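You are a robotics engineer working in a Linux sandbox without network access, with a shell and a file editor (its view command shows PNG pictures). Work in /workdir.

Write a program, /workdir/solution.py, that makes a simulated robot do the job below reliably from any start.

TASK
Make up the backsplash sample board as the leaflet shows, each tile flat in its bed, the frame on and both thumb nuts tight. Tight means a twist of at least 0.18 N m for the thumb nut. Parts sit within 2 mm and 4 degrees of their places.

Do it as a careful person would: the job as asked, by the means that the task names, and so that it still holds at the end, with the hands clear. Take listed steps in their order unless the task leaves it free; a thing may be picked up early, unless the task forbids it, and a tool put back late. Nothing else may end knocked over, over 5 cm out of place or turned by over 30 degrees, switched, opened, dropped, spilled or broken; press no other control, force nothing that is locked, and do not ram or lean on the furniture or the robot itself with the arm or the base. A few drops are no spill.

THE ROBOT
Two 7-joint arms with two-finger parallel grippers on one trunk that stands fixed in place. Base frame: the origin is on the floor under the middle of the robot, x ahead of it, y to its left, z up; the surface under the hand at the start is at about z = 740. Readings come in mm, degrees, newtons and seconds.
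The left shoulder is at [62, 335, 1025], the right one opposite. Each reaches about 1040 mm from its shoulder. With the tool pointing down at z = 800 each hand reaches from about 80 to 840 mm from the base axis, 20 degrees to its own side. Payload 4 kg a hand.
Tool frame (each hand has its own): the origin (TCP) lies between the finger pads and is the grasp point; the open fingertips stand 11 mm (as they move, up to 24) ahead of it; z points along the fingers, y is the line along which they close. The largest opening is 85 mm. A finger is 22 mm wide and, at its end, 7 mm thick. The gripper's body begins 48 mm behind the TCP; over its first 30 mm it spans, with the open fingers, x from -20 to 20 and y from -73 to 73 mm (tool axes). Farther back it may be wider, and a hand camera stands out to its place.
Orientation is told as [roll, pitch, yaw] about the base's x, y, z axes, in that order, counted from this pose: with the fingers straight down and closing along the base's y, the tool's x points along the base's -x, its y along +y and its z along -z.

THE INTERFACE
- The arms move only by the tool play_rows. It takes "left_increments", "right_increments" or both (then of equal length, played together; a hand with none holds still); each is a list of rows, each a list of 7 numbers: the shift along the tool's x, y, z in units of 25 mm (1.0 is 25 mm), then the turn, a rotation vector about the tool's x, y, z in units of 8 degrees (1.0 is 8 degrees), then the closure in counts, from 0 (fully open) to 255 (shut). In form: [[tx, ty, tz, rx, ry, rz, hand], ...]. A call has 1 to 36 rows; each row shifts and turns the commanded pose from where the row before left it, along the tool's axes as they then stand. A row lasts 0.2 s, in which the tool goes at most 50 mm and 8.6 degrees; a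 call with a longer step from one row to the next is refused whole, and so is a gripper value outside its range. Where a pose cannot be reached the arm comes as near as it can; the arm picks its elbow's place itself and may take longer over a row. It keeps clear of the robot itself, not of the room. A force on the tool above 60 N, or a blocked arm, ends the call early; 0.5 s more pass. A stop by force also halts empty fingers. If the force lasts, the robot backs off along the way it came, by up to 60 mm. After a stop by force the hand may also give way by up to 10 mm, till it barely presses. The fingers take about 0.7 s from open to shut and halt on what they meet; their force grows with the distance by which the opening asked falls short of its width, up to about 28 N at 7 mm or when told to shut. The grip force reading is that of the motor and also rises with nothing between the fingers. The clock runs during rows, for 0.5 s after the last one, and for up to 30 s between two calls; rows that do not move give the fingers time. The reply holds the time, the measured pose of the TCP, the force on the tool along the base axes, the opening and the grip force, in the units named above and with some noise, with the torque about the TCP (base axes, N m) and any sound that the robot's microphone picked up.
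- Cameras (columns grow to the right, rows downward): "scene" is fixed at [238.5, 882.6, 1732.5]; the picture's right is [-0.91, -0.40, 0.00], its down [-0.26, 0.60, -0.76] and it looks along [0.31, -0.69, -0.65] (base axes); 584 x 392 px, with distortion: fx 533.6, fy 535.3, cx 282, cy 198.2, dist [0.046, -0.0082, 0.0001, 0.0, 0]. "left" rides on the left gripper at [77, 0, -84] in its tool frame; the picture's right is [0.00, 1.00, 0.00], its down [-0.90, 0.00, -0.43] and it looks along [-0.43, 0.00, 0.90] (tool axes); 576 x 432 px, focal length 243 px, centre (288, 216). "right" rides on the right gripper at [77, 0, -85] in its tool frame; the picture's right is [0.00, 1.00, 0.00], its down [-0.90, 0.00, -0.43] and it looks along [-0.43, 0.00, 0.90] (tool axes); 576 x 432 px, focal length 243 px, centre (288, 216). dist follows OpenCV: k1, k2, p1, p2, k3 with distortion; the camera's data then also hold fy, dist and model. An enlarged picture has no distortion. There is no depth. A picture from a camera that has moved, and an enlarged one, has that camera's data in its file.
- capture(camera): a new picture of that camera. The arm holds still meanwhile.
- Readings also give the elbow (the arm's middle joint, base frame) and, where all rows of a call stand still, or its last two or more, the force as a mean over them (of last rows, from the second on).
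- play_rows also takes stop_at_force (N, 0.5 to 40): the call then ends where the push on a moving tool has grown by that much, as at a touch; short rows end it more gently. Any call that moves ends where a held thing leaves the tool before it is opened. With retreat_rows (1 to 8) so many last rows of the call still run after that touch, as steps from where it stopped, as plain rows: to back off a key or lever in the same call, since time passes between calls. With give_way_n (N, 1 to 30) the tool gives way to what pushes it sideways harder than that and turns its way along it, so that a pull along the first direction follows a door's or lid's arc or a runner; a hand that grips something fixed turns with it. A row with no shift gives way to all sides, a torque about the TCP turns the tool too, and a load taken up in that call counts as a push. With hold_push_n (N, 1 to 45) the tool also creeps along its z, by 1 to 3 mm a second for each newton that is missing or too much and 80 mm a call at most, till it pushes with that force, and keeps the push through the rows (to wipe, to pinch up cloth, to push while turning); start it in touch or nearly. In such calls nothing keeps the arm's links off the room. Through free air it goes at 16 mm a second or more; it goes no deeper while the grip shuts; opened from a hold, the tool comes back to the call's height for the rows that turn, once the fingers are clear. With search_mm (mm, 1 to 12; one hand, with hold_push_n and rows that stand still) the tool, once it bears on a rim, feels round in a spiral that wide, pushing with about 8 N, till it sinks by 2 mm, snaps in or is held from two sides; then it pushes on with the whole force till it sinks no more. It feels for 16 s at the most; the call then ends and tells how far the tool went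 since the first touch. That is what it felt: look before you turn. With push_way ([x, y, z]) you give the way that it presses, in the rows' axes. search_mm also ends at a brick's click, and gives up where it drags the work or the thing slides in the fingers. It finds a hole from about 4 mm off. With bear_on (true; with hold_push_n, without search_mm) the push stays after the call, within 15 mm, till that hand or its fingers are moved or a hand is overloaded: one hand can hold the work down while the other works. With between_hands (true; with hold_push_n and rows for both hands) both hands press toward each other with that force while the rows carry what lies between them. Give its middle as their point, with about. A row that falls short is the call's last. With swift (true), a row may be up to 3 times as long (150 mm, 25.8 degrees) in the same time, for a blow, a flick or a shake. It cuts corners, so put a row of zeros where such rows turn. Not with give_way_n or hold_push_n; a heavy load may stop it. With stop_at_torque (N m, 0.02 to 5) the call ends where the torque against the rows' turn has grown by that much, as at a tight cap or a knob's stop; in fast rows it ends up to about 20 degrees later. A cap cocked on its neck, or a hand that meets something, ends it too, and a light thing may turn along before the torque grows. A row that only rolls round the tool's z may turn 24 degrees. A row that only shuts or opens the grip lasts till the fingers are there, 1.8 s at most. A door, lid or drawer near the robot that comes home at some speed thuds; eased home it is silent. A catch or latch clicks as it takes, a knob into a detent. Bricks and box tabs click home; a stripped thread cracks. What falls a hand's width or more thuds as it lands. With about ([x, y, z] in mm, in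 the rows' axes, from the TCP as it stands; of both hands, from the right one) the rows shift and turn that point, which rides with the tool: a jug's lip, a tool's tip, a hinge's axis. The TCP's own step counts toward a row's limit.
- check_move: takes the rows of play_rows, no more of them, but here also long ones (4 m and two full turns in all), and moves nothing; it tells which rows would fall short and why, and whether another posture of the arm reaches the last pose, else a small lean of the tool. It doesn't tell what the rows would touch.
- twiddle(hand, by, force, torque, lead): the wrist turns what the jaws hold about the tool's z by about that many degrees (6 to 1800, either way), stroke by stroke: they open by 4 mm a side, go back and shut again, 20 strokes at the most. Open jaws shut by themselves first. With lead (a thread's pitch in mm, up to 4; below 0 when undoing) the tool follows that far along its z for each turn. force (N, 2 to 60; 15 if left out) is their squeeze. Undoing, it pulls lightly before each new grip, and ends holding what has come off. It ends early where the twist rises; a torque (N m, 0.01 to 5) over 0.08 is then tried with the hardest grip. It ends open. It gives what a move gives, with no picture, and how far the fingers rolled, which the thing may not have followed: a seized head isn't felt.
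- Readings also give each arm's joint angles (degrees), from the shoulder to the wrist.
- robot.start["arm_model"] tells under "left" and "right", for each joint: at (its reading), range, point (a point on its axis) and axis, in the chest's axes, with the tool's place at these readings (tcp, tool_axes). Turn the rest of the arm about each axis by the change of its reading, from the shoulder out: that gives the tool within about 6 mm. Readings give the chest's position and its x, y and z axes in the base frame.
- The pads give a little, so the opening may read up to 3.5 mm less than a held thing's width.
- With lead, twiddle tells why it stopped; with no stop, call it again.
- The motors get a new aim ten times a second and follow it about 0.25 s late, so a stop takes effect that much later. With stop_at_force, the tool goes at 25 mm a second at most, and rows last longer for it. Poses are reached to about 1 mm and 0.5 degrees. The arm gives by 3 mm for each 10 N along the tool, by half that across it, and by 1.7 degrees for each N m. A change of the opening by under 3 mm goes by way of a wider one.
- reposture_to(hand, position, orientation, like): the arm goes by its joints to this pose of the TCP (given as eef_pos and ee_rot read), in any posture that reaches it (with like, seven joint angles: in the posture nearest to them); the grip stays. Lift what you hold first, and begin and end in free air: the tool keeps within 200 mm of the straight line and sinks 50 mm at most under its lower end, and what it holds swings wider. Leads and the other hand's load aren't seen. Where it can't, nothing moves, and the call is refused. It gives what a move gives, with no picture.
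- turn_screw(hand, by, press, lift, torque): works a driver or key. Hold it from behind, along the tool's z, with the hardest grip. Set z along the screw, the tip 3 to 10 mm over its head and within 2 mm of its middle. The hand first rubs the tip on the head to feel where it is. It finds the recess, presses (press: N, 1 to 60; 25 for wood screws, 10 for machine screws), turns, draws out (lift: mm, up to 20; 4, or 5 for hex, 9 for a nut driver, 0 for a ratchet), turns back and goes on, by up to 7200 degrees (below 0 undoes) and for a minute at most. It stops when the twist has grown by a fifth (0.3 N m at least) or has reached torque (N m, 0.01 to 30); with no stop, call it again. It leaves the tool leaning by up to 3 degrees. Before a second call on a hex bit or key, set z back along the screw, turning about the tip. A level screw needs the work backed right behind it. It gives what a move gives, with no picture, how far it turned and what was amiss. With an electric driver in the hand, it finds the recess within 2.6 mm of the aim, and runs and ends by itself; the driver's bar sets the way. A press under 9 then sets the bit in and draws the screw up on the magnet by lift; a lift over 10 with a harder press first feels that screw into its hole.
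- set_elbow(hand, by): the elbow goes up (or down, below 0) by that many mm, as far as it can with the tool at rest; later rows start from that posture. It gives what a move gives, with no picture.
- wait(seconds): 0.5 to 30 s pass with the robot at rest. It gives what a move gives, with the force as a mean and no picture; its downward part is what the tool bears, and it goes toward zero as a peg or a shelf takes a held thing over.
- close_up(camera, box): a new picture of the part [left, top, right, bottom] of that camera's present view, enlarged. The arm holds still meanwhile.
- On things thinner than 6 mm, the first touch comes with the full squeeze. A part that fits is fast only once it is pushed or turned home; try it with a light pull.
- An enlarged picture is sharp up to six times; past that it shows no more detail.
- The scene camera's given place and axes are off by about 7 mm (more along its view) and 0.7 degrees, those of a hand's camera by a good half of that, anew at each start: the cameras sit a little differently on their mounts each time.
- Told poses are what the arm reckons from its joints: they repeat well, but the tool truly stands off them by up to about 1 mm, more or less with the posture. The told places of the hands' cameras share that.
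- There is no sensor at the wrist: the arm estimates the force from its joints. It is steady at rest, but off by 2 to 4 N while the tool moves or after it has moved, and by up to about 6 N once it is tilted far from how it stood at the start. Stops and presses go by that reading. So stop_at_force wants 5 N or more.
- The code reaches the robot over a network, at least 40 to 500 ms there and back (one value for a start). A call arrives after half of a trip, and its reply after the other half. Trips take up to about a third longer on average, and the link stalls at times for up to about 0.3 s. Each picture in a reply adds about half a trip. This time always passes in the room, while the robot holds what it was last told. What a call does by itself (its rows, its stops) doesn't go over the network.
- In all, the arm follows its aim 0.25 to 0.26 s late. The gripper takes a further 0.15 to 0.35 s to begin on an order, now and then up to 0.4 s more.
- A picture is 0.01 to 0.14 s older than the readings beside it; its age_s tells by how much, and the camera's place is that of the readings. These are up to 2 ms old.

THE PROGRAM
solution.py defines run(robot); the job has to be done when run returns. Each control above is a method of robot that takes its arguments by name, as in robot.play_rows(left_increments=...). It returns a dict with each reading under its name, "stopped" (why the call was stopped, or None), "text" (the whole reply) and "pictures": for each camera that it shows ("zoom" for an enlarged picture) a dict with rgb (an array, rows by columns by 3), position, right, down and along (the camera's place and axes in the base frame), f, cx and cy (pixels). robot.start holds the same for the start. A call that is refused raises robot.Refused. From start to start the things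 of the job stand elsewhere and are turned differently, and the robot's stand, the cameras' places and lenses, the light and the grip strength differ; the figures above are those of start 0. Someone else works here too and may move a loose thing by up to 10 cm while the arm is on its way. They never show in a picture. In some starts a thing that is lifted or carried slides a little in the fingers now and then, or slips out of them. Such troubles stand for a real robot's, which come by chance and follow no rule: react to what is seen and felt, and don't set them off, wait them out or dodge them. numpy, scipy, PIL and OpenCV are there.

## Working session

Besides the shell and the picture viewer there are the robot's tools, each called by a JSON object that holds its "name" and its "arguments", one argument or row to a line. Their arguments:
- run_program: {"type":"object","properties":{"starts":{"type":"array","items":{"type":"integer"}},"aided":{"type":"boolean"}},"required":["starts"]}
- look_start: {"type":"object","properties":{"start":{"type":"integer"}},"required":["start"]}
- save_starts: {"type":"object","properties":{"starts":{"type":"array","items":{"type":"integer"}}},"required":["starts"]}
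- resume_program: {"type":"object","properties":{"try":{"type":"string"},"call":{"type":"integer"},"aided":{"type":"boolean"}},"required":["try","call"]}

Start 0 reads:
time: 0.0
left_eef_pos: [375.4, 26.2, 1013.6]
left_ee_rot: [-0.1, 0.0, 0.0]
left_contact_force: [0.0, 0.0, 0.0]
left_torque: [0.0, 0.0, 0.0]
left_opening: 85.1
left_gripper_force: 0.1
left_joint angles: [25.4, 21.6, -26.2, 88.4, 9.8, 72.3, 127.0]
left_elbow: [200.0, 269.9, 1417.1]
right_eef_pos: [518.7, -510.6, 1000.9]
right_ee_rot: [-0.1, -0.1, -0.1]
right_contact_force: [0.0, 0.0, 0.0]
right_torque: [0.0, 0.0, 0.0]
right_opening: 85.1
right_gripper_force: 0.1
right_joint angles: [2.8, 30.1, 40.3, 80.6, -19.5, 76.2, -141.8]
right_elbow: [274.8, -326.1, 1387.0]
chest position: [0.0, -0.0, 1024.8]
chest axes: [[1.0, 0.0, 0.0], [0.0, 1.0, 0.0], [0.0, 0.0, 1.0]]
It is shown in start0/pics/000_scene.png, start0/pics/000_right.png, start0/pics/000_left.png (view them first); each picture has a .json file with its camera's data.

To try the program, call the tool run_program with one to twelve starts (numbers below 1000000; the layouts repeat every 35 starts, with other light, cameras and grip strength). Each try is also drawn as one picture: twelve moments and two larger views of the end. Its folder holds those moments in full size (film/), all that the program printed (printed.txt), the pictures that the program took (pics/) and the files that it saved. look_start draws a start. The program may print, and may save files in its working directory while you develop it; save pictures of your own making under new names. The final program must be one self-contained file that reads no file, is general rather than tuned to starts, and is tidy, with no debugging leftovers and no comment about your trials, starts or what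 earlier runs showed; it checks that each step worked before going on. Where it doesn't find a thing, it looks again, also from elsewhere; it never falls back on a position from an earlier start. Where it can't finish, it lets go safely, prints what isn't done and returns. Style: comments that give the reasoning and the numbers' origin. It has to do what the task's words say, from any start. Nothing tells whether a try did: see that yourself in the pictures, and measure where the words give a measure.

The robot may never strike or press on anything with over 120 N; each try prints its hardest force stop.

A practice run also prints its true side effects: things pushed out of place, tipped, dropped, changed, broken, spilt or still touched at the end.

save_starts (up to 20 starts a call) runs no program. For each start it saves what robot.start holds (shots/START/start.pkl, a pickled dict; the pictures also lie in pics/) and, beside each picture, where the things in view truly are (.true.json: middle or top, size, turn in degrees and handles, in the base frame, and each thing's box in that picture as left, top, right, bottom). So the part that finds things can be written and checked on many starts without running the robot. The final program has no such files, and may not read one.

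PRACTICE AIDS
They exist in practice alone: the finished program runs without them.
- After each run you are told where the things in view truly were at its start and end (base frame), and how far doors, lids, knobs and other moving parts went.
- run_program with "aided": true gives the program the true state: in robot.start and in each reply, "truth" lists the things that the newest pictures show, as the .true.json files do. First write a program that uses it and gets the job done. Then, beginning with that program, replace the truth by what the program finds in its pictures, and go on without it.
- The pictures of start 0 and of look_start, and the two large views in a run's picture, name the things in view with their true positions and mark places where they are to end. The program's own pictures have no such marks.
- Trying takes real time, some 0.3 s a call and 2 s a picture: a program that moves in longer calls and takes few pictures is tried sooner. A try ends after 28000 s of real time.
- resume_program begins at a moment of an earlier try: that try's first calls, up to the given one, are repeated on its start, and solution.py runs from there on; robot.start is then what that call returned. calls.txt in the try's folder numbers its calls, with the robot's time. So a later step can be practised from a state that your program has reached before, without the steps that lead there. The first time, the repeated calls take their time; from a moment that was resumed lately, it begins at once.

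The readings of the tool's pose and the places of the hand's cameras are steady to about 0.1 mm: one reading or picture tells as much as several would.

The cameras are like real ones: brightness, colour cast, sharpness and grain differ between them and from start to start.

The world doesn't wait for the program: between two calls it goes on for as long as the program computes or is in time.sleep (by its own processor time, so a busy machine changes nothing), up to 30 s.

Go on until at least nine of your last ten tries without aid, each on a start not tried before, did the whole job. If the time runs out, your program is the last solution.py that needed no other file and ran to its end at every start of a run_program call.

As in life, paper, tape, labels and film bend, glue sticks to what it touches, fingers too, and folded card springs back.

```bash
cd /workdir; ls -laR . | head -50; cat start0/pics/*.json; nproc; free -g; python3 -c "import cv2,scipy,numpy,sys;print(cv2.__version__,scipy.__version__,numpy.__version__,sys.version)"
```

```text
.:
total 16
drwxr-xr-x  4 agent agent 4096 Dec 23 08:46 .
drwxr-xr-x 22 root  root  4096 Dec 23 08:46 ..
drwxr-xr-x  2 agent agent 4096 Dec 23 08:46 pics
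drwxr-xr-x  3 agent agent 4096 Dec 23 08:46 start0

./pics:
total 8
drwxr-xr-x 2 agent agent 4096 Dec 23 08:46 .
drwxr-xr-x 4 agent agent 4096 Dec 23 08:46 ..

./start0:
total 12
drwxr-xr-x 3 agent agent 4096 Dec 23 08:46 .
drwxr-xr-x 4 agent agent 4096 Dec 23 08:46 ..
drwxr-xr-x 2 agent agent 4096 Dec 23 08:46 pics

./start0/pics:
total 1072
drwxr-xr-x 2 agent agent   4096 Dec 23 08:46 .
drwxr-xr-x 3 agent agent   4096 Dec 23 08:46 ..
-rw-r--r-- 1 agent agent    192 Jan  1  1970 000_left.json
-rw-r--r-- 1 agent agent 331955 Jan  1  1970 000_left.png
-rw-r--r-- 1 agent agent    195 Jan  1  1970 000_right.json
-rw-r--r-- 1 agent agent 369393 Jan  1  1970 000_right.png
-rw-r--r-- 1 agent agent    270 Jan  1  1970 000_scene.json
-rw-r--r-- 1 agent agent 365009 Jan  1  1970 000_scene.png
{"position": [298.4, 25.8, 1098.6], "right": [0.0012, 1.0, -0.0013], "down": [0.9023, -0.0005, 0.431], "along": [0.431, -0.0017, -0.9023], "f": 242.6, "cx": 288.0, "cy": 216.0, "age_s": 0.044}{"position": [442.5, -509.3, 1085.5], "right": [0.0021, 1.0, -0.001], "down": [0.9019, -0.0015, 0.4319], "along": [0.4319, -0.0019, -0.9019], "f": 242.6, "cx": 288.0, "cy": 216.0, "age_s": 0.037}{"position": [238.5, 882.6, 1732.5], "right": [-0.9145, -0.4047, 0.0], "down": [-0.2635, 0.5955, -0.7589], "along": [0.3071, -0.694, -0.6512], "f": 533.6, "cx": 282.0, "cy": 198.2, "fy": 535.3, "dist": [0.046, -0.0082, 0.0001, 0.0, 0], "model": "radial", "age_s": 0.032}2
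               total        used        free      shared  buff/cache   available
Mem:               3           0           3           0           0           3
Swap:              0           0           0
4.12.0 1.16.1 2.3.5 3.13.15 (main, Aug  5 2026, 12:25:43) [GCC 15.3.0]
```

View /workdir/start0/pics/000_scene.png

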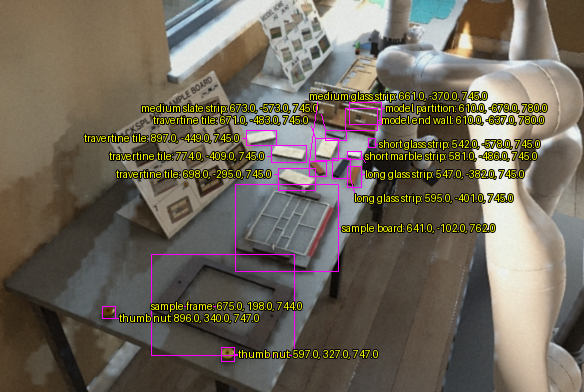

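View /workdir/start0/pics/000_right.png

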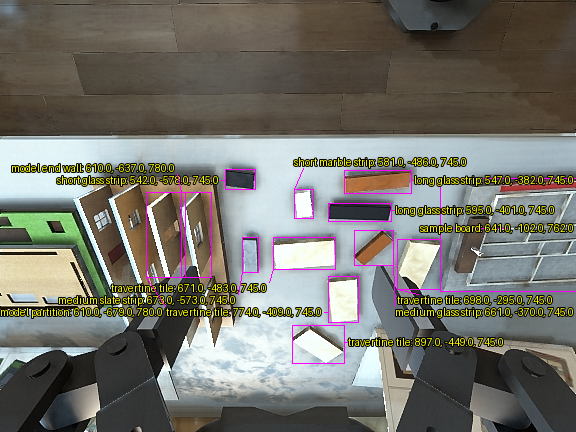

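View /workdir/start0/pics/000_left.png

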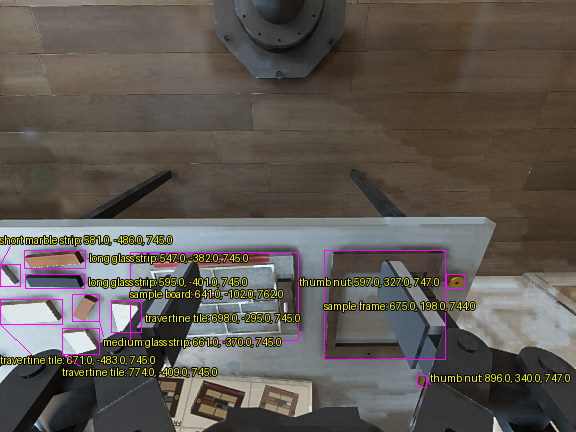

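{"name": "save_starts", "arguments": {
  "starts": [0,1,2,3,4,5,6,7,8,9,10,11,12,13,14,15,16,17,18,19]
}}

```text
shots/0: start.pkl, pics/000_scene.true.json, pics/000_right.true.json, pics/000_left.true.json
shots/1: start.pkl, pics/000_scene.true.json, pics/000_right.true.json, pics/000_left.true.json
shots/2: start.pkl, pics/000_scene.true.json, pics/000_right.true.json, pics/000_left.true.json
shots/3: start.pkl, pics/000_scene.true.json, pics/000_right.true.json, pics/000_left.true.json
shots/4: start.pkl, pics/000_scene.true.json, pics/000_right.true.json, pics/000_left.true.json
shots/5: start.pkl, pics/000_scene.true.json, pics/000_right.true.json, pics/000_left.true.json
shots/6: start.pkl, pics/000_scene.true.json, pics/000_right.true.json, pics/000_left.true.json
shots/7: start.pkl, pics/000_scene.true.json, pics/000_right.true.json, pics/000_left.true.json
shots/8: start.pkl, pics/000_scene.true.json, pics/000_right.true.json, pics/000_left.true.json
shots/9: start.pkl, pics/000_scene.true.json, pics/000_right.true.json, pics/000_left.true.json
shots/10: start.pkl, pics/000_scene.true.json, pics/000_right.true.json, pics/000_left.true.json
shots/11: start.pkl, pics/000_scene.true.json, pics/000_right.true.json, pics/000_left.true.json
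shots/12: start.pkl, pics/000_scene.true.json, pics/000_right.true.json, pics/000_left.true.json
shots/13: start.pkl, pics/000_scene.true.json, pics/000_right.true.json, pics/000_left.true.json
shots/14: start.pkl, pics/000_scene.true.json, pics/000_right.true.json, pics/000_left.true.json
shots/15: start.pkl, pics/000_scene.true.json, pics/000_right.true.json, pics/000_left.true.json
shots/16: start.pkl, pics/000_scene.true.json, pics/000_right.true.json, pics/000_left.true.json
shots/17: start.pkl, pics/000_scene.true.json, pics/000_right.true.json, pics/000_left.true.json
shots/18: start.pkl, pics/000_scene.true.json, pics/000_right.true.json, pics/000_left.true.json
shots/19: start.pkl, pics/000_scene.true.json, pics/000_right.true.json, pics/000_left.true.json
```

{"name": "look_start", "arguments": {
  "start": 1
}}

```text
time: 0.0
left_eef_pos: [541.1, 51.8, 1086.5]
left_ee_rot: [0.0, 0.0, 0.0]
left_contact_force: [0.0, 0.0, 0.0]
left_torque: [0.0, 0.0, 0.0]
left_opening: 85.1
left_gripper_force: 0.0
left_joint angles: [23.0, 36.3, -16.6, 49.3, 9.8, 95.5, 144.5]
left_elbow: [290.2, 239.1, 1365.1]
right_eef_pos: [515.3, -407.3, 1015.0]
right_ee_rot: [0.0, 0.0, 0.1]
right_contact_force: [0.0, 0.0, 0.0]
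right_torque: [0.0, 0.0, 0.0]
right_opening: 85.1
right_gripper_force: 0.1
right_joint angles: [26.8, 30.0, 59.2, 85.5, -26.0, 79.2, -146.0]
right_elbow: [255.9, -241.1, 1386.0]
chest position: [-0.0, 0.0, 1024.8]
chest axes: [[1.0, 0.0004, 0.0], [-0.0004, 1.0, 0.0], [0.0, 0.0, 1.0]]
pictures: runs/002_start1/pics/000_scene.png, runs/002_start1/pics/000_right.png, runs/002_start1/pics/000_left.png
```

{"name": "save_starts", "arguments": {
  "starts": [20,21,22,23,24,25,26,27,28,29,30,31,32,33,34]
}}

```text
shots/20: start.pkl, pics/000_scene.true.json, pics/000_right.true.json, pics/000_left.true.json
shots/21: start.pkl, pics/000_scene.true.json, pics/000_right.true.json, pics/000_left.true.json
shots/22: start.pkl, pics/000_scene.true.json, pics/000_right.true.json, pics/000_left.true.json
shots/23: start.pkl, pics/000_scene.true.json, pics/000_right.true.json, pics/000_left.true.json
shots/24: start.pkl, pics/000_scene.true.json, pics/000_right.true.json, pics/000_left.true.json
shots/25: start.pkl, pics/000_scene.true.json, pics/000_right.true.json, pics/000_left.true.json
shots/26: start.pkl, pics/000_scene.true.json, pics/000_right.true.json, pics/000_left.true.json
shots/27: start.pkl, pics/000_scene.true.json, pics/000_right.true.json, pics/000_left.true.json
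shots/28: start.pkl, pics/000_scene.true.json, pics/000_right.true.json, pics/000_left.true.json
shots/29: start.pkl, pics/000_scene.true.json, pics/000_right.true.json, pics/000_left.true.json
shots/30: start.pkl, pics/000_scene.true.json, pics/000_right.true.json, pics/000_left.true.json
shots/31: start.pkl, pics/000_scene.true.json, pics/000_right.true.json, pics/000_left.true.json
shots/32: start.pkl, pics/000_scene.true.json, pics/000_right.true.json, pics/000_left.true.json
shots/33: start.pkl, pics/000_scene.true.json, pics/000_right.true.json, pics/000_left.true.json
shots/34: start.pkl, pics/000_scene.true.json, pics/000_right.true.json, pics/000_left.true.json
```

```bash
cd /workdir; ls -R shots/0; cat shots/0/pics/000_scene.true.json; echo; python3 -c "
import pickle
d=pickle.load(open('shots/0/start.pkl','rb'))
for k,v in d.items():
    if k=='pictures':
        for c,p in v.items(): print(c,{a:(b if a!='rgb' else b.shape) for a,b in p.items()})
    else: print(k,':',v)
"
```

```text
shots/0:
pics
start.pkl

shots/0/pics:
000_left.json
000_left.png
000_left.true.json
000_right.json
000_right.png
000_right.true.json
000_scene.json
000_scene.png
000_scene.true.json
{"time_s": 0.0, "things": [{"name": "sample board", "centre": [641.0, -102.0, 762.0], "size": [280.0, 194.0, 44.0], "yaw": -87.0, "tilt": 0, "foot_top_z": [740.0, 784.0], "box": [235, 184, 338, 271]}, {"name": "travertine tile", "centre": [698.0, -295.0, 745.0], "size": [100.0, 50.0, 10.0], "yaw": 173.0, "tilt": 0, "foot_top_z": [740.0, 750.0], "box": [278, 168, 315, 190]}, {"name": "travertine tile", "centre": [671.0, -483.0, 745.0], "size": [100.0, 50.0, 10.0], "yaw": -85.0, "tilt": 0, "foot_top_z": [740.0, 750.0], "box": [315, 138, 338, 160]}, {"name": "medium slate strip", "centre": [673.0, -573.0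, 745.0], "size": [64.0, 23.0, 10.0], "yaw": 178.0, "tilt": 0, "foot_top_z": [740.0, 750.0], "box": [325, 130, 346, 140]}, {"name": "short glass strip", "centre": [542.0, -578.0, 745.0], "size": [40.0, 23.0, 10.0], "yaw": -98.0, "tilt": 0, "foot_top_z": [740.0, 750.0], "box": [368, 138, 375, 147]}, {"name": "long glass strip", "centre": [547.0, -382.0, 745.0], "size": [92.0, 23.0, 10.0], "yaw": -85.0, "tilt": 0, "foot_top_z": [740.0, 750.0], "box": [347, 166, 361, 187]}, {"name": "short marble strip", "centre": [581.0, -486.0, 745.0], "size": [40.0, 23.0, 10.0], "yaw": 8.0, "tilt": 0, "foot_top_z": [740.0, 750.0], "box": [347, 151, 361, 159]}, {"name": "long glass strip", "centre": [595.0, -401.0, 745.0], "size": [92.0, 23.0, 10.0], "yaw": -92.0, "tilt": 0, "foot_top_z": [740.0, 750.0], "box": [332, 158, 350, 178]}, {"name": "medium glass strip", "centre": [661.0, -370.0, 745.0], "size": [64.0, 23.0, 10.0], "yaw": -39.0, "tilt": 0, "foot_top_z": [740.0, 750.0], "box": [309, 161, 326, 176]}, {"name": "travertine tile", "centre": [774.0, -409.0, 745.0], "size": [100.0, 50.0, 10.0], "yaw": -172.0, "tilt": 0, "foot_top_z": [740.0, 750.0], "box": [271, 145, 306, 162]}, {"name": "travertine tile", "centre": [897.0, -449.0, 745.0], "size": [100.0, 50.0, 10.0], "yaw": -133.0, "tilt": 0, "foot_top_z": [740.0, 750.0], "box": [246, 130, 276, 145]}, {"name": "sample frame", "centre": [675.0, 198.0, 744.0], "size": [276.0, 190.0, 9.0], "yaw": 0.0, "tilt": 0, "foot_top_z": [740.0, 749.0], "box": [151, 254, 294, 355]}, {"name": "thumb nut", "centre": [597.0, 327.0, 747.0], "size": [26.0, 25.0, 14.0], "yaw": -180.0, "tilt": 0, "foot_top_z": [740.0, 754.0], "box": [221, 347, 234, 361]}, {"name": "thumb nut", "centre": [896.0, 340.0, 747.0], "size": [26.0, 25.0, 14.0], "yaw": -144.0, "tilt":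 0, "foot_top_z": [740.0, 754.0], "box": [102, 306, 115, 318]}, {"name": "model end wall", "centre": [610.0, -637.0, 780.0], "size": [107.0, 6.0, 66.0], "yaw": 0.0, "tilt": 0, "foot_top_z": [746.0, 813.0], "box": [345, 108, 377, 130]}, {"name": "model partition", "centre": [610.0, -679.0, 780.0], "size": [107.0, 6.0, 66.0], "yaw": 0.0, "tilt": 0, "foot_top_z": [746.0, 813.0], "box": [349, 102, 381, 124]}]}
stopped : None
text : time: 0.0
left_eef_pos: [375.4, 26.2, 1013.6]
left_ee_rot: [-0.1, 0.0, 0.0]
left_contact_force: [0.0, 0.0, 0.0]
left_torque: [0.0, 0.0, 0.0]
left_opening: 85.1
left_gripper_force: 0.1
left_joint angles: [25.4, 21.6, -26.2, 88.4, 9.8, 72.3, 127.0]
left_elbow: [200.0, 269.9, 1417.1]
right_eef_pos: [518.7, -510.6, 1000.9]
right_ee_rot: [-0.1, -0.1, -0.1]
right_contact_force: [0.0, 0.0, 0.0]
right_torque: [0.0, 0.0, 0.0]
right_opening: 85.1
right_gripper_force: 0.1
right_joint angles: [2.8, 30.1, 40.3, 80.6, -19.5, 76.2, -141.8]
right_elbow: [274.8, -326.1, 1387.0]
chest position: [0.0, -0.0, 1024.8]
chest axes: [[1.0, 0.0, 0.0], [0.0, 1.0, 0.0], [0.0, 0.0, 1.0]]
time : 0.0
left_eef_pos : [375.4, 26.2, 1013.6]
left_ee_rot : [-0.1, 0.0, 0.0]
left_contact_force : [0.0, 0.0, 0.0]
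left_torque : [0.0, 0.0, 0.0]
left_opening : 85.1
left_gripper_force : 0.1
left_joint angles : [25.4, 21.6, -26.2, 88.4, 9.8, 72.3, 127.0]
left_elbow : [200.0, 269.9, 1417.1]
right_eef_pos : [518.7, -510.6, 1000.9]
right_ee_rot : [-0.1, -0.1, -0.1]
right_contact_force : [0.0, 0.0, 0.0]
right_torque : [0.0, 0.0, 0.0]
right_opening : 85.1
right_gripper_force : 0.1
right_joint angles : [2.8, 30.1, 40.3, 80.6, -19.5, 76.2, -141.8]
right_elbow : [274.8, -326.1, 1387.0]
chest position : [0.0, -0.0, 1024.8]
chest axes : [[1.0, 0.0, 0.0], [0.0, 1.0, 0.0], [0.0, 0.0, 1.0]]
scene {'position': array([ 238.5,  882.6, 1732.5]), 'right': array([-0.9145, -0.4047,  0.    ]), 'down': array([-0.2635,  0.5955, -0.7589]), 'along': array([ 0.3071, -0.694 , -0.6512]), 'f': 533.6, 'cx': 282.0, 'cy': 198.2, 'fy': 535.3, 'dist': array([ 0.046 , -0.0082,  0.0001,  0.    ,  0.    ]), 'model': 'radial', 'age_s': 0.032, 'rgb': (392, 584, 3)}
right {'position': array([ 442.5, -509.3, 1085.5]), 'right': array([ 0.0021,  1.    , -0.001 ]), 'down': array([ 0.9019, -0.0015,  0.4319]), 'along': array([ 0.4319, -0.0019, -0.9019]), 'f': 242.6, 'cx': 288.0, 'cy': 216.0, 'age_s': 0.037, 'rgb': (432, 576, 3)}
left {'position': array([ 298.4,   25.8, 1098.6]), 'right': array([ 0.0012,  1.    , -0.0013]), 'down': array([ 9.023e-01, -5.000e-04,  4.310e-01]), 'along': array([ 0.431 , -0.0017, -0.9023]), 'f': 242.6, 'cx': 288.0, 'cy': 216.0, 'age_s': 0.044, 'rgb': (432, 576, 3)}
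arm_model : {'left': {'at': [25.43, 21.56, -26.16, 88.37, 9.78, 72.28, 127.03], 'range': [[-175.0, 175.0], [-126.0, 126.0], [-175.0, 175.0], [2.0, 145.0], [-175.0, 175.0], [-117.0, 117.0], [-175.0, 175.0]], 'point': [[60.0, 330.0, -128.4], [62.3, 334.9, 0.0], [134.9, 307.4, 195.7], [199.9, 270.2, 392.4], [314.6, 107.5, 330.2], [375.3, 26.8, 298.0], [375.2, 26.6, 130.6]], 'axis': [[0.0, 0.0, -1.0], [0.4294, 0.9031, 0.0], [0.3319, -0.1578, 0.93], [0.7558, 0.6345, -0.162], [0.5737, -0.7608, -0.3033], [0.7984, 0.6022, -0.0002], [0.0005, -0.001, -1.0]], 'slides': [False, False, False, False, False, False, False], 'tcp': [375.3, 26.4, -11.5], 'tool_axes': [[-1.0, 0.0002, -0.0005], [0.0002, 1.0, -0.001], [0.0005, -0.001, -1.0]]}, 'right': {'at': [2.78, 30.12, 40.29, 80.57, -19.52, 76.24, -141.82], 'range': [[-175.0, 175.0], [-126.0, 126.0], [-175.0, 175.0], [2.0, 145.0], [-175.0, 175.0], [-117.0, 117.0], [-175.0, 175.0]], 'point': [[60.0, -330.0, -128.4], [60.3, -335.4, 0.0], [166.0, -336.6, 182.0], [274.8, -326.5, 361.9], [437.2, -446.8, 310.6], [518.2, -510.4, 285.6], [518.6, -510.4, 118.2]], 'axis': [[0.0, 0.0, 1.0], [-0.0485, 0.9988, 0.0], [-0.5013, -0.0243, -0.8649], [0.5216, 0.789, -0.3245], [-0.7632, 0.6016, 0.2359], [0.6191, 0.7853, 0.0002], [-0.0017, 0.001, 1.0]], 'slides': [False, False, False, False, False, False, False], 'tcp': [518.8, -510.6, -23.9], 'tool_axes': [[-1.0, 0.0012, -0.0017], [0.0012, 1.0, -0.001], [0.0017, -0.001, -1.0]]}}
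```

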